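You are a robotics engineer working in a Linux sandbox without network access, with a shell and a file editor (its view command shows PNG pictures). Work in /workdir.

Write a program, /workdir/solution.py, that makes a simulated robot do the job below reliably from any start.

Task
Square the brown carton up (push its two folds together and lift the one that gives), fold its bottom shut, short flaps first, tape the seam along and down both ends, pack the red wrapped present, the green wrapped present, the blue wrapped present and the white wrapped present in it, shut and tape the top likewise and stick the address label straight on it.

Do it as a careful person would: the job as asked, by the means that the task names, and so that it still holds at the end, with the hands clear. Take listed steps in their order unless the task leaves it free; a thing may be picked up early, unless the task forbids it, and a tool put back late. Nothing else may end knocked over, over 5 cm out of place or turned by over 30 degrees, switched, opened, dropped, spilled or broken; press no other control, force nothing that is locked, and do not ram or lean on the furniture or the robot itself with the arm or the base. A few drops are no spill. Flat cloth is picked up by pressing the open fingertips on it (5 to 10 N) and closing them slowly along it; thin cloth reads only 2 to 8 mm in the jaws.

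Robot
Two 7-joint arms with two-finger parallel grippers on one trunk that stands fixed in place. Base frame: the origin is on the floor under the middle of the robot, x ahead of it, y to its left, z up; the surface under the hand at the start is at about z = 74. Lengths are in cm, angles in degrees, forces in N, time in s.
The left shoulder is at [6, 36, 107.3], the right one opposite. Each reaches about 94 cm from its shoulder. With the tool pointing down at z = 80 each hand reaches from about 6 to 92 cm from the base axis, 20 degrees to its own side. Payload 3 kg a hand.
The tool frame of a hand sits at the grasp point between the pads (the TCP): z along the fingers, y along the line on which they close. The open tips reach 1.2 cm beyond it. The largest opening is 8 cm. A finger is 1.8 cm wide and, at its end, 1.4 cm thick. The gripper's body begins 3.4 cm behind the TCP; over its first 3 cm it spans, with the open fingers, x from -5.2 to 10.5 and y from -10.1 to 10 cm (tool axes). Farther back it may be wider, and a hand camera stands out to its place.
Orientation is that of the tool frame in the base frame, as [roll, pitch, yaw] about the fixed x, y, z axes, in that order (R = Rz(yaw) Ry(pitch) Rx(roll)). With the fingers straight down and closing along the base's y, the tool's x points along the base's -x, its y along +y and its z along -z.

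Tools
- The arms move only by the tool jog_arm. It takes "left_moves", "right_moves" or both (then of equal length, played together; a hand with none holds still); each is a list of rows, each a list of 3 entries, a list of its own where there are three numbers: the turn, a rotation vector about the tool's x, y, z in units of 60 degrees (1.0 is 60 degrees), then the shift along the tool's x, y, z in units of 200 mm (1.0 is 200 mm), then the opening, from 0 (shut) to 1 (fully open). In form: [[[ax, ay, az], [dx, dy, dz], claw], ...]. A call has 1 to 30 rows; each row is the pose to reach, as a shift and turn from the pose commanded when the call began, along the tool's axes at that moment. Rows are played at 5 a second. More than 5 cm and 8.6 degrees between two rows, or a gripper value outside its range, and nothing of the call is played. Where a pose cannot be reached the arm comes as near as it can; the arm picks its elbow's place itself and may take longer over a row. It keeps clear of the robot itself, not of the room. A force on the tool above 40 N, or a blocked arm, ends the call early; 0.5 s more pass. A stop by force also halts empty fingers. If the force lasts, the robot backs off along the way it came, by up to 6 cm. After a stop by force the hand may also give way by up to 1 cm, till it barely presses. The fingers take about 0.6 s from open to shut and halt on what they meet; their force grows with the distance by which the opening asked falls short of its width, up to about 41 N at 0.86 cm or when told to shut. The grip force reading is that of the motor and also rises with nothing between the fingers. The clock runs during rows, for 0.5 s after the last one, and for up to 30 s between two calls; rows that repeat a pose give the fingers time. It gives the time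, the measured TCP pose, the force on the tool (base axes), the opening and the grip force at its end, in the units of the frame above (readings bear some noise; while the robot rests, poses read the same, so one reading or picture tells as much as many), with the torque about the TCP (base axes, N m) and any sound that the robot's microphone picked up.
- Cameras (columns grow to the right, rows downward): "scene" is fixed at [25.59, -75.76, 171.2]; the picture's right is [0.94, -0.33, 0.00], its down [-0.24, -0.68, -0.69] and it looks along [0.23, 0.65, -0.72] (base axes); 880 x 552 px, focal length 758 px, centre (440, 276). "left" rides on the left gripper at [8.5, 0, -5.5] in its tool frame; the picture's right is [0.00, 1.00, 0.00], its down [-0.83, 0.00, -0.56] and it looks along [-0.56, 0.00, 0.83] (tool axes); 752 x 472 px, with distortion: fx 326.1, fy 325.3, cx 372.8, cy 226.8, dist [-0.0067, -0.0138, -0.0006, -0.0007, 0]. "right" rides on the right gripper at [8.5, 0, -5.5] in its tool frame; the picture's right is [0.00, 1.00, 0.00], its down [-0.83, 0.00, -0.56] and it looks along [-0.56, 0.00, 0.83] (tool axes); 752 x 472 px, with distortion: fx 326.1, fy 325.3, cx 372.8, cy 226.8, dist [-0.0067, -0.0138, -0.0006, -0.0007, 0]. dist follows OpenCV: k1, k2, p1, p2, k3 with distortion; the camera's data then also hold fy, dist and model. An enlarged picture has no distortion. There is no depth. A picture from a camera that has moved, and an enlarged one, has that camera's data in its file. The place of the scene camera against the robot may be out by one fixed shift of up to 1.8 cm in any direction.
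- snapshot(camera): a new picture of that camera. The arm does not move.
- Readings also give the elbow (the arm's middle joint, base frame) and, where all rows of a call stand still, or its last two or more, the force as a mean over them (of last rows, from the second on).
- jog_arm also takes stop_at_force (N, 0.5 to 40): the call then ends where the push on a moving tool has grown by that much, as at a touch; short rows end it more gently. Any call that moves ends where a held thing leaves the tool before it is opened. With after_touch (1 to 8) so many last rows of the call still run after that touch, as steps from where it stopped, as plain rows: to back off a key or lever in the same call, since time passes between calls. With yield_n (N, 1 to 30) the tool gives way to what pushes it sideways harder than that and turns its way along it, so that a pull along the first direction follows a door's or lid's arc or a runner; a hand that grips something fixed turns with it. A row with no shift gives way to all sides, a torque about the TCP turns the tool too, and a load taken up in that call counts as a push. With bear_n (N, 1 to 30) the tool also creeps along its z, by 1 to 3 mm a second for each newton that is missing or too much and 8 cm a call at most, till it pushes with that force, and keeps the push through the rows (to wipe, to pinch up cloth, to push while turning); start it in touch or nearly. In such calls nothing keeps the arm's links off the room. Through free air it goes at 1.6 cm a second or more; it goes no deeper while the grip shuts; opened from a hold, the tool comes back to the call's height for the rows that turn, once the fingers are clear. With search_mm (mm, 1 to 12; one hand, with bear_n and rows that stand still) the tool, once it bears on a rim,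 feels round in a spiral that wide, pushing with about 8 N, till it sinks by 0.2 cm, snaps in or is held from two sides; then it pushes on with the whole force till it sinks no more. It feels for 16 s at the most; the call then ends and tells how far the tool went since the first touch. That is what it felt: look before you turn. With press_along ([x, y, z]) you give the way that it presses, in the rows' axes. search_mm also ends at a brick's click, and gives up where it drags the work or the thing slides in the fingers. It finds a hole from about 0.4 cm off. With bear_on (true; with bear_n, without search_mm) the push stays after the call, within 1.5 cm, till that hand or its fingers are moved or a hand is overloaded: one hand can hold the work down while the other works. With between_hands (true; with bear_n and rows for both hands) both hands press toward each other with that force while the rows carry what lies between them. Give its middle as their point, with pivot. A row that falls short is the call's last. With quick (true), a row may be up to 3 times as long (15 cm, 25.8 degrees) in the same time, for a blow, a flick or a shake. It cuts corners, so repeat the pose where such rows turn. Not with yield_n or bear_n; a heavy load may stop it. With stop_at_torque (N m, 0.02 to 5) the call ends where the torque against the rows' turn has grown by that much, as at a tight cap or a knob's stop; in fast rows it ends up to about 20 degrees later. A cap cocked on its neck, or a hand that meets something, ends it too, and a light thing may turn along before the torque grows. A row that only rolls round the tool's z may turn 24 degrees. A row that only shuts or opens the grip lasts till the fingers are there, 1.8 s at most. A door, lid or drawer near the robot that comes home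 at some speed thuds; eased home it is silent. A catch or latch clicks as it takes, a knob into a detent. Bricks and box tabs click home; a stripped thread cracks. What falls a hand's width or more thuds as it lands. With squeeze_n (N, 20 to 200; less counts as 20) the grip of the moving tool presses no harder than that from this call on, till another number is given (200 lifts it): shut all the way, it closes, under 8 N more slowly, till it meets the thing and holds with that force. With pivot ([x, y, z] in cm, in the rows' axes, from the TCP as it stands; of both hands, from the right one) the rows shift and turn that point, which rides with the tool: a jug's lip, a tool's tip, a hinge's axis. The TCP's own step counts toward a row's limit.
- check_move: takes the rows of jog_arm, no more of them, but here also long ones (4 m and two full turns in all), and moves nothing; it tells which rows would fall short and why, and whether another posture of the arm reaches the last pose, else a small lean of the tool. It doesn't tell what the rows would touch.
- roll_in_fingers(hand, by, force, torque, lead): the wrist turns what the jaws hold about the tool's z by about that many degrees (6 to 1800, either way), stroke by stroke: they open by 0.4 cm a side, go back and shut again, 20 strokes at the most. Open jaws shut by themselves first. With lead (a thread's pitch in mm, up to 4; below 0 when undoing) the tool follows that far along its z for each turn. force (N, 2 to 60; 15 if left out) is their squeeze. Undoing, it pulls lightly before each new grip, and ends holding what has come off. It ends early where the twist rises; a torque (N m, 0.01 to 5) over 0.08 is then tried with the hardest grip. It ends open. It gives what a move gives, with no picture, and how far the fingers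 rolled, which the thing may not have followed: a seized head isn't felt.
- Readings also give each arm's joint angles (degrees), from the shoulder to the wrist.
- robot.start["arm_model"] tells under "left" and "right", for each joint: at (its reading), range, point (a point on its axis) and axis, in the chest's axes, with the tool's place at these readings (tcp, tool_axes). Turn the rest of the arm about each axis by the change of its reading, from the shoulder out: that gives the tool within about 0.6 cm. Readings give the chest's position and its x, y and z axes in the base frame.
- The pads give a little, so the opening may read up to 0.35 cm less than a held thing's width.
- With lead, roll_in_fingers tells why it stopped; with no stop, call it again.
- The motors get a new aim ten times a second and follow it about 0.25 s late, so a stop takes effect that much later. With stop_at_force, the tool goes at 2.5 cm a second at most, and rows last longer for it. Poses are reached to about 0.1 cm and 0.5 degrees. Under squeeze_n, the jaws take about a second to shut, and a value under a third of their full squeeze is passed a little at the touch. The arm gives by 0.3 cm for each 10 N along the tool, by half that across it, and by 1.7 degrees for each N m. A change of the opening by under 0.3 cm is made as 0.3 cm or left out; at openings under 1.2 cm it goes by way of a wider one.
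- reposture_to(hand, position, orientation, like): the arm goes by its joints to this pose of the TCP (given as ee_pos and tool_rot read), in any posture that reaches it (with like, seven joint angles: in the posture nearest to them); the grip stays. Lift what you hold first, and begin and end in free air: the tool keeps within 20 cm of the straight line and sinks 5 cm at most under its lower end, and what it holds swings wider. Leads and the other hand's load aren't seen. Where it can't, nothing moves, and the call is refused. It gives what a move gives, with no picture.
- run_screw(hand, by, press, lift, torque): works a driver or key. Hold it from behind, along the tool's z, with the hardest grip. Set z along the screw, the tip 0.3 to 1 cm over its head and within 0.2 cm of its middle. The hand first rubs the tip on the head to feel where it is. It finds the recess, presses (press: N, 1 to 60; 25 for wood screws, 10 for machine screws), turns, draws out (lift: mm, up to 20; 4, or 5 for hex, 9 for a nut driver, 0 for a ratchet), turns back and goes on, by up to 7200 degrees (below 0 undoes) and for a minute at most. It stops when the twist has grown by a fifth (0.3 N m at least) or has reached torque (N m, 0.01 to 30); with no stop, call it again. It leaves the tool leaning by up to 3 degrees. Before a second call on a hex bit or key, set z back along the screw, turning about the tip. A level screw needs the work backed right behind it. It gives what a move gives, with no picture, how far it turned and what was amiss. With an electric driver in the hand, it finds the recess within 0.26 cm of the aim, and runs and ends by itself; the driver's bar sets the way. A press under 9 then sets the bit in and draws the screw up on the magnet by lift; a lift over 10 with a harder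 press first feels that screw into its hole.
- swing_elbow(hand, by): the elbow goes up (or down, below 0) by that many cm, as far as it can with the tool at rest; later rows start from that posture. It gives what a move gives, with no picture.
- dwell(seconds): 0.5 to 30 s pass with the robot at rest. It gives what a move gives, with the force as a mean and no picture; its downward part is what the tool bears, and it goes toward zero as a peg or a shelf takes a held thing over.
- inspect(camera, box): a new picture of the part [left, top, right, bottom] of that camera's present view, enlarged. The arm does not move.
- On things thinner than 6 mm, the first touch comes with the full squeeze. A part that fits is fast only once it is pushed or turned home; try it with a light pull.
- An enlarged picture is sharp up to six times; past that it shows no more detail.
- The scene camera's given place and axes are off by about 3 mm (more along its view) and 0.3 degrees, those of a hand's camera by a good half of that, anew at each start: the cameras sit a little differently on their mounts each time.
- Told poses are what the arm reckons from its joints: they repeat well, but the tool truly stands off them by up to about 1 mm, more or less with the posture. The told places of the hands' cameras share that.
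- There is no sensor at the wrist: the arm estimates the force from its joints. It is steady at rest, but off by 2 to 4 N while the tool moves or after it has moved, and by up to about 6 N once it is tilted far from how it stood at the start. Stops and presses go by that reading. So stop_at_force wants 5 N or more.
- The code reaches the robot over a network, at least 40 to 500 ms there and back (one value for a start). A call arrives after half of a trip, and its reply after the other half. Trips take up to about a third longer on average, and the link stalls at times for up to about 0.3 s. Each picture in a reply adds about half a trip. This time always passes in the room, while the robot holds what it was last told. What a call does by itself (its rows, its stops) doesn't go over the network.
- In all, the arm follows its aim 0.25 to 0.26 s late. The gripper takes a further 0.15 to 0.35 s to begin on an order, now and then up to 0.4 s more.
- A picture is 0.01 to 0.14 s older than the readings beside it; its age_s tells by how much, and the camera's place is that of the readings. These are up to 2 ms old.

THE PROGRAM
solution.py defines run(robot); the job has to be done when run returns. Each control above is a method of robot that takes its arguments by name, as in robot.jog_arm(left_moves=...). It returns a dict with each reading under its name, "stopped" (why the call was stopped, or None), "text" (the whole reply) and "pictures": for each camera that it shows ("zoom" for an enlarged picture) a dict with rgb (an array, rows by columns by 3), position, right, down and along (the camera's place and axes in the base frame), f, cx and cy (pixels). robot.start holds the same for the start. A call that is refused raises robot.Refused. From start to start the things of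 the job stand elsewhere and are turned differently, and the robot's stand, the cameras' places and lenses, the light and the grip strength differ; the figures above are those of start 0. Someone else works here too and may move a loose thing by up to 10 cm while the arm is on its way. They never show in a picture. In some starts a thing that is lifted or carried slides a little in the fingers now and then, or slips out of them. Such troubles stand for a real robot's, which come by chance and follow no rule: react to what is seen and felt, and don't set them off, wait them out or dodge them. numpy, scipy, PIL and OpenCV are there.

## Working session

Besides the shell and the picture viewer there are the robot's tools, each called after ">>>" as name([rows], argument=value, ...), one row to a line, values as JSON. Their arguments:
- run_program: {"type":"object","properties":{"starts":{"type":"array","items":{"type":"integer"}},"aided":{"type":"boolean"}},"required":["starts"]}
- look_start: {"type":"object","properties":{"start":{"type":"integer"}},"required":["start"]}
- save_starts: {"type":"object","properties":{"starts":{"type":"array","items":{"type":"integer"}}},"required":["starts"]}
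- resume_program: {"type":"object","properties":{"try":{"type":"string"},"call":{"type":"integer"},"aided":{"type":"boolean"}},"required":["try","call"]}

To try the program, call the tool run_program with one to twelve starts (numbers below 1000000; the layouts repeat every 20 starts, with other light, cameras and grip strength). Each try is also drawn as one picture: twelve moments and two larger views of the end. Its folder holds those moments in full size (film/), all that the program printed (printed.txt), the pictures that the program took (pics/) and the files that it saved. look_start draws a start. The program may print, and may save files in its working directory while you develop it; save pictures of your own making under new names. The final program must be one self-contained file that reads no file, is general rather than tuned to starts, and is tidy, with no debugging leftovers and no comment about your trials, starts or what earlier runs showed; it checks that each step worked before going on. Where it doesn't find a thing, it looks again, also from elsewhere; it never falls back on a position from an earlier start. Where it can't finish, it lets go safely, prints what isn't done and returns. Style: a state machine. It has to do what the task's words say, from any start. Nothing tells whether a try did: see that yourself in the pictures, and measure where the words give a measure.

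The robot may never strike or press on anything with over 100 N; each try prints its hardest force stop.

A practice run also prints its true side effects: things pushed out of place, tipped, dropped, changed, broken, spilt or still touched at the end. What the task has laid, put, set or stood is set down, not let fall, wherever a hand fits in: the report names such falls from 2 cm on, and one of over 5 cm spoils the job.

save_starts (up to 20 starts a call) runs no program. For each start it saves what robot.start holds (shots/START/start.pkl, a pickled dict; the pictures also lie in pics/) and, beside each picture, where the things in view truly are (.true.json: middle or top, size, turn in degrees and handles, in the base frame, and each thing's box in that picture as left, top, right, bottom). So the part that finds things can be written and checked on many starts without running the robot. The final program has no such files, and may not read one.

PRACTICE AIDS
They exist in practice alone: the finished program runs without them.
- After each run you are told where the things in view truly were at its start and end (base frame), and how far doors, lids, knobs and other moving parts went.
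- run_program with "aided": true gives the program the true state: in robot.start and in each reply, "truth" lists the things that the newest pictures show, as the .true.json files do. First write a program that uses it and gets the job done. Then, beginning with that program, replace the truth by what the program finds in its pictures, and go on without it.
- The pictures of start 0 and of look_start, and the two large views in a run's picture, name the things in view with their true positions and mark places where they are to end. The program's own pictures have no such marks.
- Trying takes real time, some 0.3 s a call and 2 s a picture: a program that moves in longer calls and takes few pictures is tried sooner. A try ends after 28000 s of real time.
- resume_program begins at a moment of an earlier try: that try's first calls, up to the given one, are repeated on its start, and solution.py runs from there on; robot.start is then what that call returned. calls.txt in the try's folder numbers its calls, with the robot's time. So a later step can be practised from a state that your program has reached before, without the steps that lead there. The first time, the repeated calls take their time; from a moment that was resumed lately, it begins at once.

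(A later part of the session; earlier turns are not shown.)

```bash
cd /workdir; wc -l src/*.py; cat solution.py; cat tools/build.sh tools/ed.sh
```

```text
  130 src/p1_geom.py
  169 src/p2_vision.py
  284 src/p3_things.py
  115 src/p4_carton.py
  198 src/p5_poses.py
  131 src/p6_scene.py
  132 src/p7_arms.py
  740 src/p8_job.py
 1899 total
import sys; sys.path.insert(0,'/workdir/dev')
import probe
def run(robot):
    probe.run(robot,stop=lambda name,job: name=='look_again' and sum(job.setbacks.values())>6)
#!/bin/bash
cd /workdir; cat src/p[0-9]*.py > dev/main.py
#!/bin/bash
cd /workdir/tools && python3 -c "import sys; sys.path.insert(0,'.'); exec(open('/tmp/ed.py').read())" && bash build.sh
```

```bash
cd /workdir; cat src/p8*.py
```

```text
# ---------------------------------------------------------------- the job

STEPS = ('square the carton', 'fold the bottom', 'tape the bottom', *(f'pack the {name} present' for name in PRESENTS),
         'fold the top', 'tape the top', 'stick the label on')
SURVEYS = (((50, 16, 126, 3), (44, -26, 126, 18)), ((40, 24, 128, 10), (56, -34, 128, 2)),
           ((54, 6, 122, 6), (38, -22, 128, 8)))

# The hand's body fits the carton only along its middle, so the presents go there in two stacks. For each:
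# the hand's lean, its offset along the present, its place across the carton and the present below.
STOWAGE = {'red': (15, 1.6, 0.3, None), 'green': (20, -1.0, 2.7, None), 'blue': (0, 1.4, -2.0, 'red'),
           'white': (10, -1.0, 2.7, 'green')}
FLOOR = 0.5


def sweep(*stations, step=5):
    """Values in steps from the first station through the others, without the first."""
    return [value for first, last in zip(stations, stations[1:])
            for value in np.linspace(first, last, int(np.ceil(np.abs(np.subtract(last, first)).max() / step)) + 1)[1:]]


def expect(condition, complaint):
    if not condition:
        raise Trouble(complaint)


class Job:
    """Each state looks at what it needs, acts, checks the result and returns the next state."""

    def __init__(self, robot):
        self.arms, self.scene, self.done = Arms(robot), Scene(), set()
        self.flat = self.carton = self.place = self.gun_home = self.gun_grip = None
        self.setbacks, self.bends, self.tape_laid = Counter(), 0, False
        self.heights, self.blocked = {}, []

    @property
    def end(self):
        """The end of the carton that is up."""
        return 'bottom' if self.carton.frame.p[2] > ON_FLAPS - 1 else 'top'

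    def unpacked(self):
        return [name for name in PRESENTS if f'pack the {name} present' not in self.done]

    def next_state(self):
        """What the standing carton needs next, as it was last seen."""
        long, short = self.carton.long.values(), self.carton.short.values()
        if self.tape_laid:
            return self.check_taped
        if f'tape the {self.end}' in self.done:
            return self.turn_over if self.end == 'bottom' else self.take_label
        if self.end == 'top' and self.unpacked():
            return self.pack if max(long) < -45 else self.open_long_flaps
        if min(long) > 26:
            return self.hold_flaps_shut
        if min(short) > 45:
            return self.fold_long_flaps
        lowest, highest = (-14, -2) if self.end == 'top' or self.setbacks['fold_short_flaps'] else (-14, 6)
        return self.fold_short_flaps if lowest < min(long) and max(long) < highest else self.raise_long_flaps

    # ---- looking

    def clear_height(self):
        return (self.carton.frame.p[2] if self.carton else ON_FLAPS) + 12

    def clutter(self):
        return [frame @ solid for frame, solid in self.scene.small_things()]

    def overview(self, which=0):
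        self.arms.travel(self.clear_height(), **{hand: aim_camera(vec(x, y, z), (x + ahead, y, TABLE), -X).jaws(8)
                                                 for hand, (x, y, z, ahead) in zip(HANDS, SURVEYS[which])})
        return [self.arms.look(hand) for hand in HANDS]

    def views_across(self, centre, z, yaw=65):
        self.arms.travel(self.clear_height(), **{hand: overlook(sign, centre, z, yaw) for hand, sign in SIGN.items()})
        self.arms.unwind()
        return [self.arms.look(hand, self.clutter()) for hand in HANDS]

    def measure(self, *guesses):
        """Look at the standing carton and keep whichever guess, once fitted, shows it best."""
        frame = guesses[0].frame
        for yaw, rise in ((65, 28), (45, 34)):
            views = self.views_across(frame.p, min(frame.p[2] + rise, 121), yaw)
            carton = best_carton(views, guesses)
            if carton:
                self.carton = carton
                return views
        raise Trouble('the carton is not seen as expected')

    def stand_by(self):
        """The right hand goes where it is out of the left one's way and has the carton in view."""
        self.arms.travel(self.clear_height(), right=overlook(-1, self.carton.frame.p - 16 * Y, TABLE + 38))

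    def carton_stayed(self):
        """A glance from the right hand, since somebody may have moved the carton."""
        seen = best_carton([self.arms.look(RIGHT, self.clutter())], [self.carton])
        return bool(seen) and seen.frame.gap(self.carton.frame)[0] < 1.5

    def taken(self):
        """Where no present and no board can be."""
        scene = self.scene
        solids = [rectangle(0, scene.edge, -90, 90), rectangle(0, 120, scene.left_end, 90)]
        solids += gun_solids(scene.gun) + [scene.feeder @ FEEDER, scene.label @ LABEL]
        solids += [scene.leaflet @ rectangle(-0.5, 30, -25, 25)] if scene.leaflet else []
        return solids + (self.carton.solids()[:1] if self.carton else [self.flat @ FLAT])

    # ---- states

    def survey(self):
        scene, views = self.scene, []
        for which in range(len(SURVEYS)):
            views += self.overview(which)
            scene.edge, scene.right_end, scene.left_end = find_table(views)
            scene.leaflet, scene.gun = find_leaflet(views, scene.edge), find_gun(views)
            scene.label = scene.feeder = find_label(views)
            self.flat = find_flat_carton(views)
            if self.flat and scene.gun and scene.label:
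                scene.board = find_board(views, self.taken())
            if scene.board:
                scene.presents = {name: find_present(views[-2], name, scene.board, self.taken()) for name in PRESENTS}
                if all(scene.presents.values()) and scene.leaflet:
                    break
        expect(scene.board, 'the things of the job were not all found')
        return self.slide_carton

    def find_flat_again(self):
        for which in range(len(SURVEYS)):
            flat = find_flat_carton(self.overview(which))
            if flat:
                self.flat = flat
                return
        raise Trouble('the flat carton was not found')

    def follow_flat(self, hands):
        """True if the flat carton still lies about where it was seen."""
        flat = follow_flat_carton([self.arms.look(hand, self.clutter()) for hand in hands], self.flat)
        if flat and self.flat.gap(flat)[0] < 2 and self.flat.gap(flat)[1] < 5:
            self.flat = flat
            return True
        self.find_flat_again()
        return False

    def slide_carton(self):
        """Slide the flat carton to where both hands fit beside its folds, the one that gives on the left."""
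        arms, goal = self.arms, self.scene.place_for_squaring(self.flat)
        for _ in range(4):
            shift, turn = self.flat.gap(goal)
            if shift < 1.2 and turn < 4:
                break
            midway = self.flat.toward(goal, 0.5).yaw
            press = Pose([0, 0, 2.3], down(wrap(midway - 45, 180) + 45 - midway), 8)
            arms.travel(TABLE + 20, left=overlook(1, goal.p + 20 * Y, TABLE + 42), right=self.flat @ press.up(12))
            if not self.follow_flat(HANDS):
                continue
            arms.move(right=self.flat @ press.up(1), step=2.5)
            arms.move(right=self.flat @ press.up(-0.6), step=0.3)
            arms.move(right=[frame @ press.up(-0.6) for frame in self.scene.way_to_slide(self.flat, goal)],
                      step=1, turn=3)
            self.find_flat_again()
        expect(self.flat.gap(goal)[0] < 3 and self.flat.gap(goal)[1] < 10, 'the flat carton did not slide')
        return self.square

    def square(self):
        """Push the folds together, lift the one that gives, and open the tube past square so that it stays open."""
        arms = self.arms
        arms.travel(TABLE + 20, **{hand: self.flat @ beside_fold(sign, 1, 16) for hand, sign in SIGN.items()})
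        if not self.follow_flat(HANDS):
            return self.slide_carton if self.setback(self.slide_carton, 'the flat carton has moved') else None
        flat, preload = self.flat, 0.72 + 0.2 * self.setbacks['square']
        arms.move_both(flat, beside_fold, [(1, 4)], step=2.5)
        expect(not arms.move_both(flat, beside_fold, [(1, 1.4)], step=0.5, stop_at_force=10),
               'a hand met something beside the carton')
        arms.move_both(flat, beside_fold, [-preload], step=0.25)
        arms.move(left=[flat @ fold_lifted(angle, preload) for angle in sweep(0, 35, step=1.5)])
        arms.move_both(flat, folds_opened, sweep((37.5, 0, 0), (60, 25, 10), (90, 40, 20), (115, 60, 32), step=3.5))
        try:
            arms.move_both(flat, folds_opened, sweep((115, 60, 32), (136, 78, 42), step=2), stop_at_force=15)
        finally:
            back = sweep((122, 66, 35), (110, 57, 30), (85, 40, 22), (66, 30, 20), step=3.5)
            arms.move_both(flat, folds_opened, back)
        arms.move(left=arms.aim[LEFT].moved(flat.R @ vec(-8, 0, 4)),
                  right=arms.aim[RIGHT].moved(flat.R @ vec(3, 0, 10)), step=0.8)
        return self.stand_up

    def stand_up(self):
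        """Pinch the upper bottom flap and set the tube on its top flaps, its long walls across the robot."""
        arms = self.arms
        tube = find_lying_carton(self.views_across(self.flat.p, TABLE + 40), self.flat)
        if tube is None:
            self.find_flat_again()
            return self.slide_carton if self.setback(self.square, 'the carton did not open') else None
        x, y, yaw, corner = tube
        crease = level(x, y, yaw) @ level(2 * HALF_WIDTH * cos(corner), -5.05, 90, SKIN + 2 * HALF_WIDTH * sin(corner))
        self.place = self.scene.place_for_taping(ON_FLAPS, self.flat.p)
        arms.travel(TABLE + 28, left=crease @ at_lying_flap(12, 12, 40), right=overlook(-1, self.place.p - 22 * Y, 112))
        arms.move(left=crease @ [at_lying_flap(11.5, 0.5), at_lying_flap(5.3, 0)], step=2)
        arms.move(left=[crease @ at_lying_flap(5.3, rise, 62, opening)
                        for rise, opening in ((0.3, 3), (0.8, 1.5)) + ((1.5, 0),) * 4])
        expect(arms.pose[LEFT].opening > 0.15, 'the flap was missed')
        on_flap = Pose([-HALF_WIDTH * cos(corner), -HALF_WIDTH * sin(corner), 5.65], down(180), 0)
        pinch = within_reach(LEFT, level(*self.place.p[:2], 90, ON_FLAPS) @ on_flap.up(8)).up(-8)
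        with arms.carrying():
            arms.move(left=[crease @ at_lying_flap(5.3, 9, 62, 0), crease @ at_lying_flap(1, 16, 40, 0), pinch.up(8)],
                      step=2, turn=5)
            arms.move(left=pinch.up(2.5), step=1.5)
        arms.move(left=pinch.up(-1.2), step=0.4, stop_at_force=6)
        arms.grip(LEFT, 4)
        self.measure(Carton(pinch @ on_flap.inv(), 85 - corner))
        self.done.add('square the carton')
        return self.next_state()

    def turn_carton(self, goal):
        """Pinch the right long flap and carry the open carton to the goal frame."""
        arms = self.arms
        for _ in range(3):
            carton = self.carton
            shift, turn = carton.frame.gap(goal)
            if shift < 2 and turn < 6:
                return
            pinch = pinch_right_flap(carton.long[-1])
            arms.travel(self.clear_height() + 2, left=overlook(1, goal.p + 14 * Y, self.clear_height() + 10),
                        right=carton.frame @ pinch.up(4))
            missed = arms.move(right=carton.frame @ pinch, step=0.5, stop_at_force=10) or arms.grip(RIGHT, 0) < 0.15
            if not missed:
                pinch = pinch.jaws(0)
                arms.move(right=[carton.frame.toward(goal, share) @ pinch.up(0.6) for share in np.linspace(0, 1, 17)]
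                          + [goal @ pinch], step=1.5)
                carton = carton.placed(goal)
            arms.grip(RIGHT, 4)
            self.measure(carton)
        raise Trouble('the carton did not turn')

    def fold_short_flaps(self):
        """Both at once and past level, so that they stay well bent."""
        arms = self.arms
        if self.end == 'top':
            self.place = self.scene.place_for_taping(ON_BOTTOM, self.carton.frame.p)
        self.turn_carton(level(*self.place.p[:2], 90, self.place.p[2]))
        frame = self.carton.frame
        arms.travel(self.clear_height(), **{hand: frame @ at_short(sign, -4, 12) for hand, sign in SIGN.items()})
        arms.move_both(frame, at_short, [(-3.5, 4)], step=2)
        arms.move_both(frame, push_short, [0, *sweep(0, 128)], step=0.6, stop_at_force=20)
        reached = (frame.inv() @ arms.aim[LEFT]).p
        angle = np.clip(bearing([reached[2], 11 - reached[0]]), 0, 90)
        arms.move_both(frame, push_short, [angle, 0.7 * angle, 0.45 * angle], step=1)
        arms.move_both(frame, at_short, [(0, 12)])
        self.measure(Carton(frame, 2, self.carton.long.values(), (60, 60)))
        expect(min(self.carton.short.values()) > 45, 'the short flaps did not fold')
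        return self.next_state()

    def fold_long_flaps(self):
        """Upright short flaps would wedge the long ones, so they are held down until the right one covers them."""
        arms = self.arms
        if self.carton.long[-1] < 15:
            self.turn_carton(self.place)
        frame, (left, right), x = self.carton.frame, self.carton.long.values(), self.carton.between_short_flaps(4.4)

        def edge(side, first, last):
            return [frame @ on_long_edge(side, angle) for angle in sweep(first, last, step=4)]
        first = press_short_flaps(x, 11, 0) if right < 35 else on_long_edge(1, left, 4)
        arms.travel(self.clear_height(), left=frame @ first, right=frame @ on_long_edge(-1, right, 4, 33))
        if right < 35:
            arms.move(left=frame @ press_short_flaps(x, 6, 0), step=2.5)
            arms.move(left=frame @ [press_short_flaps(x, 0, 0), press_short_flaps(x, -1, 8)], step=0.8)
        arms.move(right=frame @ on_long_edge(-1, right, 0.6), step=1.5)
        arms.move(right=frame @ on_long_edge(-1, right), step=0.3)
        if right < 35:
            arms.move(right=edge(-1, right, 40))
            arms.move(left=frame @ press_short_flaps(x, 11, 8), step=2)
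        left -= 3
        arms.move(left=frame @ [on_long_edge(1, left, 4), on_long_edge(1, left, 0.6)], step=1.5)
        arms.move(left=frame @ on_long_edge(1, left), step=0.3)
        arms.move(right=edge(-1, max(right, 40), 90))
        expect(not arms.move(left=edge(1, left, 90), stop_at_force=18), 'the left long flap did not follow')
        arms.call('dwell', seconds=10 if self.end == 'top' else 2)
        arms.move_both(frame, on_long_edge, [(angle, 0.3, 55) for angle in (80, 70, 60, 50, 40)] + [(35, 3, 45)],
                       step=1)
        self.measure(Carton(frame, 2, (47, 47), (85, 85)))
        expect(min(self.carton.long.values()) > 26, 'the long flaps did not fold')
        return self.next_state()

    def hold_flaps_shut(self):
        arms, frame = self.arms, self.carton.frame
        first = np.clip(min(self.carton.long.values()) - 12, 15, 35)
< truncated lines 285-467 >
...eft=frame @ [hold_beside_tape(6), hold_beside_tape(1)], step=2.5)
        arms.move(left=frame @ hold_beside_tape(-0.7), step=0.3)
        arms.move(right=[gun(-10.6, 0.8, 32), gun(-11.5, 1.8, 40), gun(-13.2, 1.2, 55), gun(-13.2, -1.8, 66)], step=0.7)
        self.roll_on_wall(-1, 66, -2, -5.8)
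        self.tape_laid = True
        for tilt in range(46, 20, -4):
            arms.move(right=gun(-12.2, -5.8, tilt), turn=3)
            if 'snap' in arms.sounds or np.linalg.norm(arms.force[RIGHT] - weight * Z) > 8:
                break
        arms.move(right=[gun(-15, -5, tilt), gun(-15, -5, 20, -6), gun(-15, -4, 10, GUN_BESIDE_WALL)], step=1.5)

    def put_gun_back(self):
        """Sideways off the carton, then down on its nose and flat."""
        arms, frame, home = self.arms, self.carton.frame, self.gun_home
        gun = arms.aim[RIGHT] @ self.gun_grip.inv()
        aside = vec(0, min(GUN_BESIDE_WALL - 2 - (frame.inv() @ gun @ GUN_ROLLER)[1], 0), 1)
        self.carry_gun(gun.moved(frame.R @ aside), home @ gun_raised(1).up(2.5))
        arms.move(right=[home @ gun_raised(share).up(0.3) @ self.gun_grip for share in np.linspace(1, 0, 11)], step=1.2,
                  left=arms.aim[LEFT].at_height(self.clear_height()))
        arms.move(right=home.up(-0.5) @ self.gun_grip, step=0.3, stop_at_force=9)
        arms.grip(RIGHT, 6)
        self.scene.gun = home

    def check_taped(self):
        views = self.measure(self.carton)
        self.tape_laid = False
        expect(min(self.carton.long.values()) > 75, 'the tape does not hold the flaps')
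        expect(taped_share(views, self.carton.frame) > 0.9, 'the tape does not cover the seam')
        self.done.add(f'tape the {self.end}')
        return self.next_state()

    def turn_over(self):
        """Squeeze the long walls between both hands' fingertips and roll the carton end over end."""
        arms, axis = self.arms, self.carton.frame.at_height(0)

        def squeeze(*stations, **options):
            return arms.move_both(axis, squeeze_wall, stations, **options)
        arms.travel(self.clear_height(), **{hand: axis @ squeeze_wall(sign, FLIP_GRIP_Z + 14, 0, 4)
                                            for hand, sign in SIGN.items()})
        squeeze((FLIP_GRIP_Z + 5, 0, 1.5), step=2.5)
        expect(not squeeze((FLIP_GRIP_Z, 0, 1.5), step=0.5, stop_at_force=10), 'a hand met something beside the carton')
        squeeze((FLIP_GRIP_Z, 0, -0.8), step=0.4)
        with arms.carrying():
            squeeze((FLIP_Z, 0, -0.8), step=1.5)
            squeeze(*((FLIP_Z, turn, -0.8) for turn in sweep(0, 180, step=6)))
            squeeze((FLIP_END_Z + 1.5, 180, -0.8), step=1.2)
        squeeze((FLIP_END_Z - 0.1, 180, -0.8), step=0.3)
        squeeze((FLIP_END_Z, 180, 1.5), step=0.5)
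        squeeze((FLIP_END_Z + 6, 180, 2), (FLIP_END_Z + 22, 180, 6), (FLIP_END_Z + 22, 90, 6))
        self.measure(Carton(axis.at_height(ON_BOTTOM), -2), self.carton)
        expect(self.end == 'top', 'the carton was not turned over')
        return self.next_state()

    def open_long_flaps(self):
        """Bend the long flaps far out, so that they stay clear of the hand's camera."""
        arms, frame = self.arms, self.carton.frame
        arms.travel(self.clear_height(), **{hand: frame @ at_long(sign, 2, 11, 15) for hand, sign in SIGN.items()})
        arms.move_both(frame, at_long, [(2, 5.5, 15)], step=2)
        arms.move_both(frame, push_long_out, [0, *sweep(0, -125, step=6)])
        arms.move_both(frame, push_long_out, [-100, -75, -50], step=1.5)
        self.measure(Carton(frame, self.carton.shear, (-64, -64)))
        expect(max(self.carton.long.values()) < -45, 'the long flaps did not stay open')
        return self.next_state()

    def clearest(self, name, options):
        """Of these lists of left hand poses, the one with the most room that keeps the wrist within its range."""
        others = copy(self.scene)
        others.presents = {key: present for key, present in self.scene.presents.items() if key != name}

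        def cost(poses):
            points, wrist = cloud([solid for pose in poses for solid in hand_at(pose)]), wrap(facing(poses[0]) + 55)
            blocked = sum(poses[0].gap(pose)[0] < 1 and poses[0].gap(pose)[1] < 30 for pose in self.blocked)
            return others.crowding(points, self.carton, 1) + (wrist / 130) ** 8 + abs(wrist) / 1000 + blocked
        return min(options, key=lambda poses: cost(poses) + (poses[0].opening > 7) / 10)

    def grasp_for(self, name):
        (frame, size), (lean, offset, _, _) = self.scene.presents[name], STOWAGE[name]
        grasps = []
        for turn in range(0, 360, 90):
            length, width = abs(rot(Z, turn) @ size)[:2]
            along = np.clip(offset, 1.2 - length / 2, length / 2 - 1.2)
            grasp = Pose([-along, 0, size[2] - 0.6], leaning(0, lean), min(width + 1.6, 8))
            grasps.append([frame @ level(0, 0, turn, 0) @ grasp])
        return self.clearest(name, grasps)[0]

    def see_presents(self, views, wanted):
        """Bring the presents' places up to date; how far the wanted one was from where it was believed."""
        presents, before = self.scene.presents, self.scene.presents[wanted]
        presents[wanted] = None
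        for name in self.unpacked():
            found = (find_present(view, name, self.scene.board, self.taken()) for view in views)
            presents[name] = next(filter(None, found), presents[name])
        return before.frame.gap(presents[wanted].frame)[0] if before and presents[wanted] else np.inf

    def reach_for(self, name):
        """Come down over the present until it is seen right between the fingers."""
        arms, scene, rise = self.arms, self.scene, 13
        searches = iter(range(-1, len(SURVEYS)))
        for _ in range(10):
            if scene.presents[name]:
                arms.travel(TABLE + (16 if rise < 13 else 25), left=self.grasp_for(name).up(13).jaws(8))
                arms.move(left=self.grasp_for(name).up(rise).jaws(8), step=2.5)
                error = self.see_presents([arms.look(LEFT)], name)
                if rise < 13 and error < 1:
                    return
                rise = 4 if error < 3 else 13
            elif (which := next(searches, 0)) < 0:
                arms.travel(TABLE + 25, left=overlook(1, scene.board.p, TABLE + 25))
                self.see_presents([arms.look(LEFT)], name)
            else:
                self.see_presents(self.overview(which), name)
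                self.stand_by()
        raise Trouble(f'the {name} present was not found')

    def topple(self, name):
        """A present that has come to stand on its end is too tall for the carton."""
        frame, size = self.scene.presents[name]
        turns = (0, 180) if size[0] < size[1] else (90, 270)
        pushes = [[frame @ level(0, 0, turn, 0) @ Pose([x, 0, size[2] + 0.2], down(yaw), 0)
                   for x in (-min(size) / 2 - 1.6, 2)] for turn in turns for yaw in (0, 180)]
        start, end = self.clearest(name, pushes)
        self.arms.travel(TABLE + 20, left=start.up(2))
        self.arms.move(left=[start, end, end.up(3)], step=0.6, stop_at_force=10)

    def pack(self):
        arms, floor, name = self.arms, self.carton.frame.at_height(TABLE), self.unpacked()[0]
        self.stand_by()
        self.reach_for(name)
        (frame, size), grasp = self.scene.presents[name], self.grasp_for(name)
        if size[2] > 5.2:
            self.topple(name)
            raise Trouble(f'the {name} present stood on its end')
        width, (lean, _, across, below) = abs(grasp.R[:, 1] @ frame.R) @ size, STOWAGE[name]
        arms.move(left=grasp.up(3), step=2.5)
        if arms.move(left=grasp, step=0.5, stop_at_force=10):
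            self.blocked.append(grasp)
            raise Trouble(f'the hand met something on its way to the {name} present')
        expect(abs(arms.grip(LEFT, 0, squeeze_n=20) - width) < 0.5, f'the {name} present was missed')
        stowed = floor @ Pose([0, across, FLOOR + self.heights.get(below, 0.2) + size[2] - 0.2], leaning(-90, lean), 0)
        with arms.carrying():
            arms.move(left=grasp.jaws(0).up(3), step=1.5)
            arms.move(left=[grasp.jaws(0).at_height(TABLE + 25), stowed.at_height(TABLE + 25)])
            expect(self.carton_stayed(), 'the carton has moved')
            arms.move(left=stowed.at_height(TABLE + 16), step=2.5)
            arms.move(left=stowed, step=0.5, stop_at_force=12)
            expect(arms.aim[LEFT].p[2] < stowed.p[2] + 1.5, f'the {name} present does not go in')
        expect(abs(arms.pose[LEFT].opening - width) < 0.5, f'the {name} present slipped out')
        arms.grip(LEFT, min(width + 1.2, 8))
        if name == 'red':
            over, top = arms.aim[LEFT].up(2.2), FLOOR + size[2]
            arms.move(left=[over] + [floor @ Pose([0, y, top + z], leaning(-90, lean), 2) for y, z, lean in (
                (3.8, 2.2, 24), (3.8, 0.3, 24), (0.8, 0.3, 16), (1.5, 1.1, 17))], step=0.7)
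        arms.move(left=arms.aim[LEFT].at_height(TABLE + 25), step=2.5)
        self.scene.presents[name], self.heights[name] = None, size[2]
        self.done.add(f'pack the {name} present')
        self.measure(self.carton)
        return self.next_state()

    def raise_long_flaps(self):
        """Bring the long flaps back to just outside upright, where the short ones pass between them."""
        arms, frame, angles = self.arms, self.carton.frame, self.carton.long
        self.bends += 1
        expect(self.bends % 5, 'the long flaps do not stay upright')
        inward = [hand for hand, sign in SIGN.items() if angles[sign] > -14]
        if len(inward) < 2:
            first = min(angles.values()) - 10
            outside = against_flap(first - 5, 8.5, 30, 0.9, 1)
            arms.travel(self.clear_height(), **{hand: frame @ at_long(sign, outside[0] - 1, 14, 15)
                                                for hand, sign in SIGN.items()})
            arms.move_both(frame, at_long, [(*outside, 30)], step=2.5)
            arms.move_both(frame, push_long_in, [first, *sweep(first, 14 + 4 * self.bends, step=7)])
            arms.move_both(frame, at_long, [(-7, 7, 35)], step=1.5)
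        else:
            arms.travel(self.clear_height(), **{hand: frame @ at_long(sign, 2.8, 12, 15) for hand, sign in SIGN.items()})
            arms.move_both(frame, at_long, [(2.8, 6, 12)], step=2)
            arms.move_both(frame, push_long_out, [-12], step=0.5)
            arms.move_both(frame, at_long, [(2.8, 6, 12)])
        self.measure(Carton(frame, self.carton.shear, (-5, -5), self.carton.short.values()))
        return self.next_state()

    def take_label(self):
        arms, scene = self.arms, self.scene
        self.stand_by()
        for rise in (17, 17, 30, 17):
            arms.travel(self.clear_height(), left=scene.label @ Pose([-4, 0, rise], down(-60), 8))
            label = find_label([arms.look(LEFT)])
            settled = label is not None and rise < 20 and label.gap(scene.label)[0] < 2
            scene.label = scene.feeder = label or scene.label
            if settled:
                break
        expect(settled, 'the label was not found')
        expect(self.carton_stayed(), 'the carton has moved')
        beside = label @ level(-3, -14, 15, 0) @ under_label(0, 14, 3.5)  # a way round the wrist's straight posture
        arms.move(left=[Pose(beside.p, down(-60), 3.5), beside, label @ under_label(-1.5, 6, 3.5)])
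        arms.move(left=label @ [under_label(*at, 3.5) for at in ((-1, -1.4), (1, -1.1), (1.3, 0.3), (1.9, 1.6))],
                  step=0.6)
        arms.move(left=label @ [under_label(1.9, 1.6, opening) for opening in (3, 2.5, 2, 1.5, 1, 0.5, 0)],
                  squeeze_n=200)
        arms.grip(LEFT, 0)
        arms.move(left=label @ [under_label(2.2, 3, 0), under_label(2.8, 6, 0), under_label(3, 13, 0)], step=0.6)
        return self.stick_label

    def stick_label(self):
        """Stand the hanging label on its far end on the left flap, tip it down flat, let go and press it on."""
        arms, frame = self.arms, self.carton.frame
        arms.move(left=frame @ lay_label(57).up(8), step=2.5)
        arms.move(left=frame @ lay_label(57).up(1), step=1.5)
        arms.move(left=[frame @ lay_label(angle) for angle in (57, *sweep(57, 0))], step=0.6)
        arms.grip(LEFT, 1.2)
        arms.move(left=frame @ lay_label(0, 1.2, 3), step=0.3)
        arms.move(left=frame @ lay_label(0, 1.2, 8), step=1)
        laid = frame @ level(-0.5, 3.6, 0, LID)
        watching = laid @ Pose([0, -3, 14], down(-90), 8)
        arms.travel(self.clear_height(), left=watching)
        label = find_label_on_lid(arms.look(LEFT), laid)
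        expect(label, 'the label is not on the carton')
        for x in (4, 0, -4):
            press = label @ tool([x, 0, 0], down(0), 3)
            arms.move(left=press.up(2), step=2.5)
            arms.move(left=press.up(-0.8), step=0.3, stop_at_force=10)
            arms.move(left=press.up(2), step=1)
        arms.travel(self.clear_height(), left=watching)
        label = find_label_on_lid(arms.look(LEFT), label)
        expect(label and abs(wrap(label.yaw - frame.yaw, 180)) < 8, 'the label does not lie straight on the carton')
        self.done.add('stick the label on')
        return self.park

    def park(self):
        self.arms.travel(self.clear_height(), **{hand: Pose([42, 12 + 16 * sign, 116], down(0), 8)
                                                 for hand, sign in SIGN.items()})

    # ---- setbacks

    def setback(self, state, reason):
        """Note it; True while the state is worth another try."""
        print(f'{state.__name__}: {reason}')
        self.setbacks[state.__name__] += 1
        return self.setbacks[state.__name__] < (9 if state in (self.pack, self.tape, self.fetch_gun) else 4)

    def let_go(self):
        for hand in HANDS:
            try:
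                self.arms.withdraw(hand, self.clear_height())
            except Trouble as trouble:
                print(f'letting go: {trouble}')

    def look_again(self):
        if not self.scene.board:
            return self.survey
        if not self.carton:
            return self.stand_up
        if not self.scene.gun:
            return self.fetch_gun
        guesses = [self.carton]
        if self.end == 'bottom' and 'tape the bottom' in self.done:
            guesses.append(Carton(self.carton.frame.at_height(ON_BOTTOM)))
        self.measure(*guesses)
        return self.next_state()

    def run(self, state):
        while state:
            try:
                state = state()
            except Trouble as trouble:
                state = self.look_again if self.setback(state, trouble) else None
                self.let_go()
        self.let_go()
        left_over = [step for step in STEPS if step not in self.done]
        print('Not done: ' + ', '.join(left_over) if left_over else 'All done.')


def run(robot):
    job = Job(robot)
    job.run(job.survey)
```

```bash
cd /workdir; sed -n 282,470p src/p8*.py
```

```text
    def hold_flaps_shut(self):
        arms, frame = self.arms, self.carton.frame
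        first = np.clip(min(self.carton.long.values()) - 12, 15, 35)
        arms.travel(self.clear_height(), left=frame @ on_long_flaps(first, 5),
                    right=frame @ Pose([2, -20, 20], down(90), 8))
        arms.move(left=frame @ on_long_flaps(first, 1.5), step=2)
        arms.move(left=frame @ [*map(on_long_flaps, sweep(first, 90)), on_long_flaps(90, -0.4)])
        shut = best_carton([arms.look(RIGHT, self.clutter())], [Carton(frame, 2, (90, 90), (90, 90))])
        expect(shut and min(shut.long.values()) > 75, 'the long flaps are not shut')
        self.carton = shut
        self.done.add(f'fold the {self.end}')
        return self.take_gun

    def grip_gun(self, grip, squeeze):
        arms, grip = self.arms, grip.jaws(6)
        arms.move(right=grip @ Pose(-5.5 * Z, opening=6), step=2.5)
        expect(not arms.move(right=grip @ Pose(-0.5 * Z, opening=6), step=0.5, stop_at_force=10),
               'the hand met the tape gun too early')
        arms.move(right=grip, step=0.3)
        expect(1.8 < arms.grip(RIGHT, 0, squeeze_n=squeeze) < 2.6, 'the tape gun was missed')

    def take_gun(self):
        arms, scene = self.arms, self.scene
        expect(scene.gun, 'the tape gun is lost')
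        for _ in range(3):
            arms.travel(self.clear_height() + 2, right=scene.gun @ Pose([-5, -1.8, 16], down(0), 8))
            believed, scene.gun = scene.gun, find_gun([arms.look(RIGHT)])
            self.gun_home = self.gun_home or scene.gun or believed
            expect(scene.gun, 'the tape gun is not where it was')
            if scene.gun.gap(believed)[0] < 2:
                break
        gun, scene.gun, self.gun_grip = scene.gun, None, GUN_GRIP
        expect(not scene.crowding(cloud(hand_at(gun @ GUN_GRIP)), self.carton, 0.5), 'the tape gun is hemmed in')
        self.grip_gun(gun @ GUN_GRIP, 200)
        arms.move(right=[gun @ gun_raised(share) @ GUN_GRIP for share in np.linspace(0, 1, 11)])
        return self.tape

    def see_fallen_gun(self):
        """The gun's pose, and the views that it was found in."""
        arms = self.arms
        for which in range(len(SURVEYS)):
            views = self.overview(which)
            for view in views:
                view.hide(self.clutter())
            red = find_red(views)
            if red is None:
                continue
            views = []
            for yaw in (70, 0, -70):
                arms.travel(self.clear_height(), left=overlook(1, vec(50, 25, 0), TABLE + 38),
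                            right=within_reach(RIGHT, overlook(-1, red, TABLE + 38, yaw)))
                views.append(arms.look(RIGHT, self.clutter()))
            gun = find_fallen_gun(views)
            if gun:
                return gun, views
        raise Trouble('the tape gun was not found')

    def fetch_gun(self):
        """One step toward having the fallen gun lie at its place again, the right way up."""
        scene, home = self.scene, self.gun_home
        gun, views = self.see_fallen_gun()
        lying = level(*gun.p[:2], gun.yaw, GUN_Z)
        upright, (shift, turn) = gun.R[2, 2] > 0.95 and gun.p[2] < GUN_Z + 2, lying.gap(home)
        if upright and shift < 12 and turn < 45 and scene.risk([lying @ GUN_GRIP.jaws(6)], self.carton) < 1:
            scene.gun = lying
            return self.look_again
        grips = [(lean, twist) for lean in range(-225, 46, 15) for twist in (0, 180)]
        grip = scene.safest(grips, lambda *grip: [gun @ on_gun_tail(*grip, back) for back in (0, 8)], self.carton)
        if grip and not (upright and turn < 35):
            self.lay_gun_back(gun, views, *grip)
        else:
            self.pull_gun(gun)
        raise Trouble('the tape gun had to be moved')

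    def come_over(self, pose):
        """Take the right hand slowly to a pose in free air, turning its wrist the way that stays within its range."""
        arms, above = self.arms, self.clear_height() + 6
        halfway = down(20 + wrap(facing(pose) - 40) / 2)
        arms.move(right=[within_reach(RIGHT, Pose([*pose.p[:2], above], R, pose.opening)) for R in (halfway, pose.R)])
        expect(not arms.move(right=pose, step=0.5, stop_at_force=15), 'the hand met something above the tape gun')

    def pull_gun(self, gun):
        """Press on its roll and draw it along."""
        arms, way = self.arms, self.scene.pull_for(gun, self.gun_home, self.carton)

        def poses(yaw, lean):
            return [on_gun_roll(gun, yaw, lean).moved(shift) for shift in (0 * Z, 8 * Z, way)]
        option = self.scene.safest([(yaw, lean) for lean in (0, 15, 30, 45) for yaw in (0, 30, -30, 60, -60, 90, -90)],
                                   poses, self.carton)
        expect(option, 'the tape gun is out of reach')
        touch = poses(*option)[0]
        self.come_over(touch.up(8))
        expect(arms.move(right=touch.up(-2), step=0.4, stop_at_force=8), 'the tape gun was missed')
        arms.move(right=arms.aim[RIGHT].up(-0.7), step=0.3)
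        arms.move(right=arms.aim[RIGHT].moved(way), step=0.5, stop_at_force=20)

    def lay_gun_back(self, gun, views, lean, twist):
        """Lift it by its handle's end, swing it to hang hub forward, and lay it down at its place."""
        arms, home, grip = self.arms, self.gun_home, gun @ on_gun_tail(lean, twist)
        self.come_over(gun @ on_gun_tail(lean, twist, 8))
        gun = find_fallen_gun(views + [arms.look(RIGHT, self.clutter())], gun) or gun
        self.grip_gun(gun @ on_gun_tail(lean, twist), 20)
        goal = level(max(home.p[0], 55), home.p[1], -15 if twist else home.yaw, GUN_Z)
        way = [gun.p + share * (goal.p - gun.p) for share in np.linspace(0, 1, 5)]
        over_carton = min(np.hypot(*(point - self.carton.frame.p)[:2]) for point in way) < 24
        height = (self.carton.frame.p[2] if over_carton else TABLE) + 32
        hung = [within_reach(RIGHT, Pose([*point[:2], height], down(yaw), 0))
                for point, yaw in zip(way, np.linspace(40 + wrap(facing(grip) - 40), goal.yaw + twist, 5))]
        arms.move(right=hung[0], step=1.5)
        arms.move(right=hung[1:], step=2.5)
        arms.move(right=[goal @ Pose([-3, -1.77, 29], lay_by_tail(0, lean, twist).R, 0) for lean in (0, 32, -32)],
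                  step=2.5, turn=6)
        arms.move(right=[goal @ lay_by_tail(slope, np.interp(slope, (45, 90), (-32, 0)), twist)
                         for slope in (0, *sweep(0, 80))], step=2.5)
        arms.move(right=goal @ lay_by_tail(90, 0, twist), step=0.5, stop_at_force=10)
        arms.grip(RIGHT, 6)
        above = self.clear_height() + 6
        arms.travel(above, right=within_reach(RIGHT, Pose([*goal.p[:2], above], down(twist / 2), 8)))

    def gun_at(self, x, rise, tilt, y=0, twist=0):
        """The right hand's pose for a station of the gun, twisted against the handle by so many degrees."""
        grip = Pose(self.gun_grip.p, rot(Z, twist) @ self.gun_grip.R, 0)
        return self.carton.frame @ gun_on_lid(x, rise, tilt, y) @ grip

    def roll_on_wall(self, end, tilt, first, last):
        """The jaws give under the gun's leverage, so with the roller on the wall a twist of the hand sets its push."""
        arms, x = self.arms, end * (HALF_LENGTH + SKIN + 0.9)
        twist = np.interp(arms.squeeze[RIGHT], (20, 34), (11, 3)) + 2 * (end < 0)
        arms.sounds.clear()
        for extra in (0, 4):
            arms.move(right=[self.gun_at(x, first, tilt), self.gun_at(x, first, tilt, twist=-end * (twist + extra)),
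                             self.gun_at(x, last, tilt, twist=-end * (twist + extra + 2))], step=0.45, turn=2)
            arms.move(right=self.gun_at(x, last, tilt), turn=3)
            if arms.sounds.count('rip') >= 2:
                break
        expect('rip' in arms.sounds, 'the tape did not stick to the wall')

    def roll_onto_lid(self, opening):
        """The handle slides in the jaws, so the lid is felt for; pried jaws tell of a roller caught behind the edge."""
        arms = self.arms
        arms.move(right=[self.gun_at(12.6, 0.4, 0), self.gun_at(12.4, 2.6, 0)], step=0.6)
        for rise in np.arange(2.6, 5.5, 0.7):
            caught = arms.move(right=self.gun_at(10, rise, 0), step=0.5, stop_at_force=12)
            if not caught and arms.pose[RIGHT].opening < opening + 0.08:
                break
        expect(arms.move(right=self.gun_at(10, -0.3, 0), step=0.25, stop_at_force=8), 'the roller missed the lid')
        slide = (arms.aim[RIGHT].p - self.gun_at(10, 1.15, 0).p)[2]
        self.gun_grip = self.gun_grip.moved(-slide * X)

    def roll_on_lid(self, stations, weight):
        """Keep the roller's push at about 9 N."""
        for x, tilt in stations:
            self.arms.move(right=self.gun_at(x, 0.8, tilt), step=0.7)
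            excess = np.clip(self.arms.force[RIGHT][2] - weight - 9, -9, 30)
            self.gun_grip = self.gun_grip.moved(-excess / 30 * X)

    def carry_gun(self, *frames):
        """Low over the table, from where it is through these frames."""
        frames = [self.arms.aim[RIGHT] @ self.gun_grip.inv(), *frames]
        self.arms.move(right=[frame @ self.gun_grip for pair in zip(frames, frames[1:]) for frame in gun_way(*pair)[1:]],
                       step=2.5)

    def tape(self):
        try:
            self.run_tape()
        except Trouble as trouble:
            if not isinstance(trouble, Slip):
                self.put_gun_back()
            raise
        self.put_gun_back()
        return self.check_taped

    def run_tape(self):
        """Up the far wall, along the seam and down the near wall; tilting the gun back then cuts the tape."""
        arms, frame, gun = self.arms, self.carton.frame, self.gun_at
        self.carry_gun((arms.aim[RIGHT] @ GUN_GRIP.inv()).up(2.5), frame @ gun_on_lid(14, -6, 0, GUN_BESIDE_WALL))
        arms.move(right=[gun(14, -6, 0), gun(13.2, -6, 0)], step=2)
        weight, opening = arms.force[RIGHT][2], arms.pose[RIGHT].opening
        self.roll_on_wall(1, 0, -6, -0.5)
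        self.roll_onto_lid(opening)
        self.roll_on_lid(((10, 0), (8, 0), (4, 0)), weight)
        expect(arms.pose[RIGHT].opening < opening + 0.3, 'the roller is caught')
        arms.move(left=[frame @ on_long_flaps(90, 1.5), frame @ on_long_flaps(90, 3).moved(6 * Y)], step=1)
        arms.move(left=[frame @ on_long_flaps(90, 7).moved(14 * Y), frame @ hold_beside_tape(10).moved(8 * Y)])
        self.roll_on_lid(((1, 5), (-2, 10), (-6, 20), (-9, 28)), weight)
        arms.move(left=frame @ [hold_beside_tape(6), hold_beside_tape(1)], step=2.5)
        arms.move(left=frame @ hold_beside_tape(-0.7), step=0.3)
        arms.move(right=[gun(-10.6, 0.8, 32), gun(-11.5, 1.8, 40), gun(-13.2, 1.2, 55), gun(-13.2, -1.8, 66)], step=0.7)
        self.roll_on_wall(-1, 66, -2, -5.8)
```

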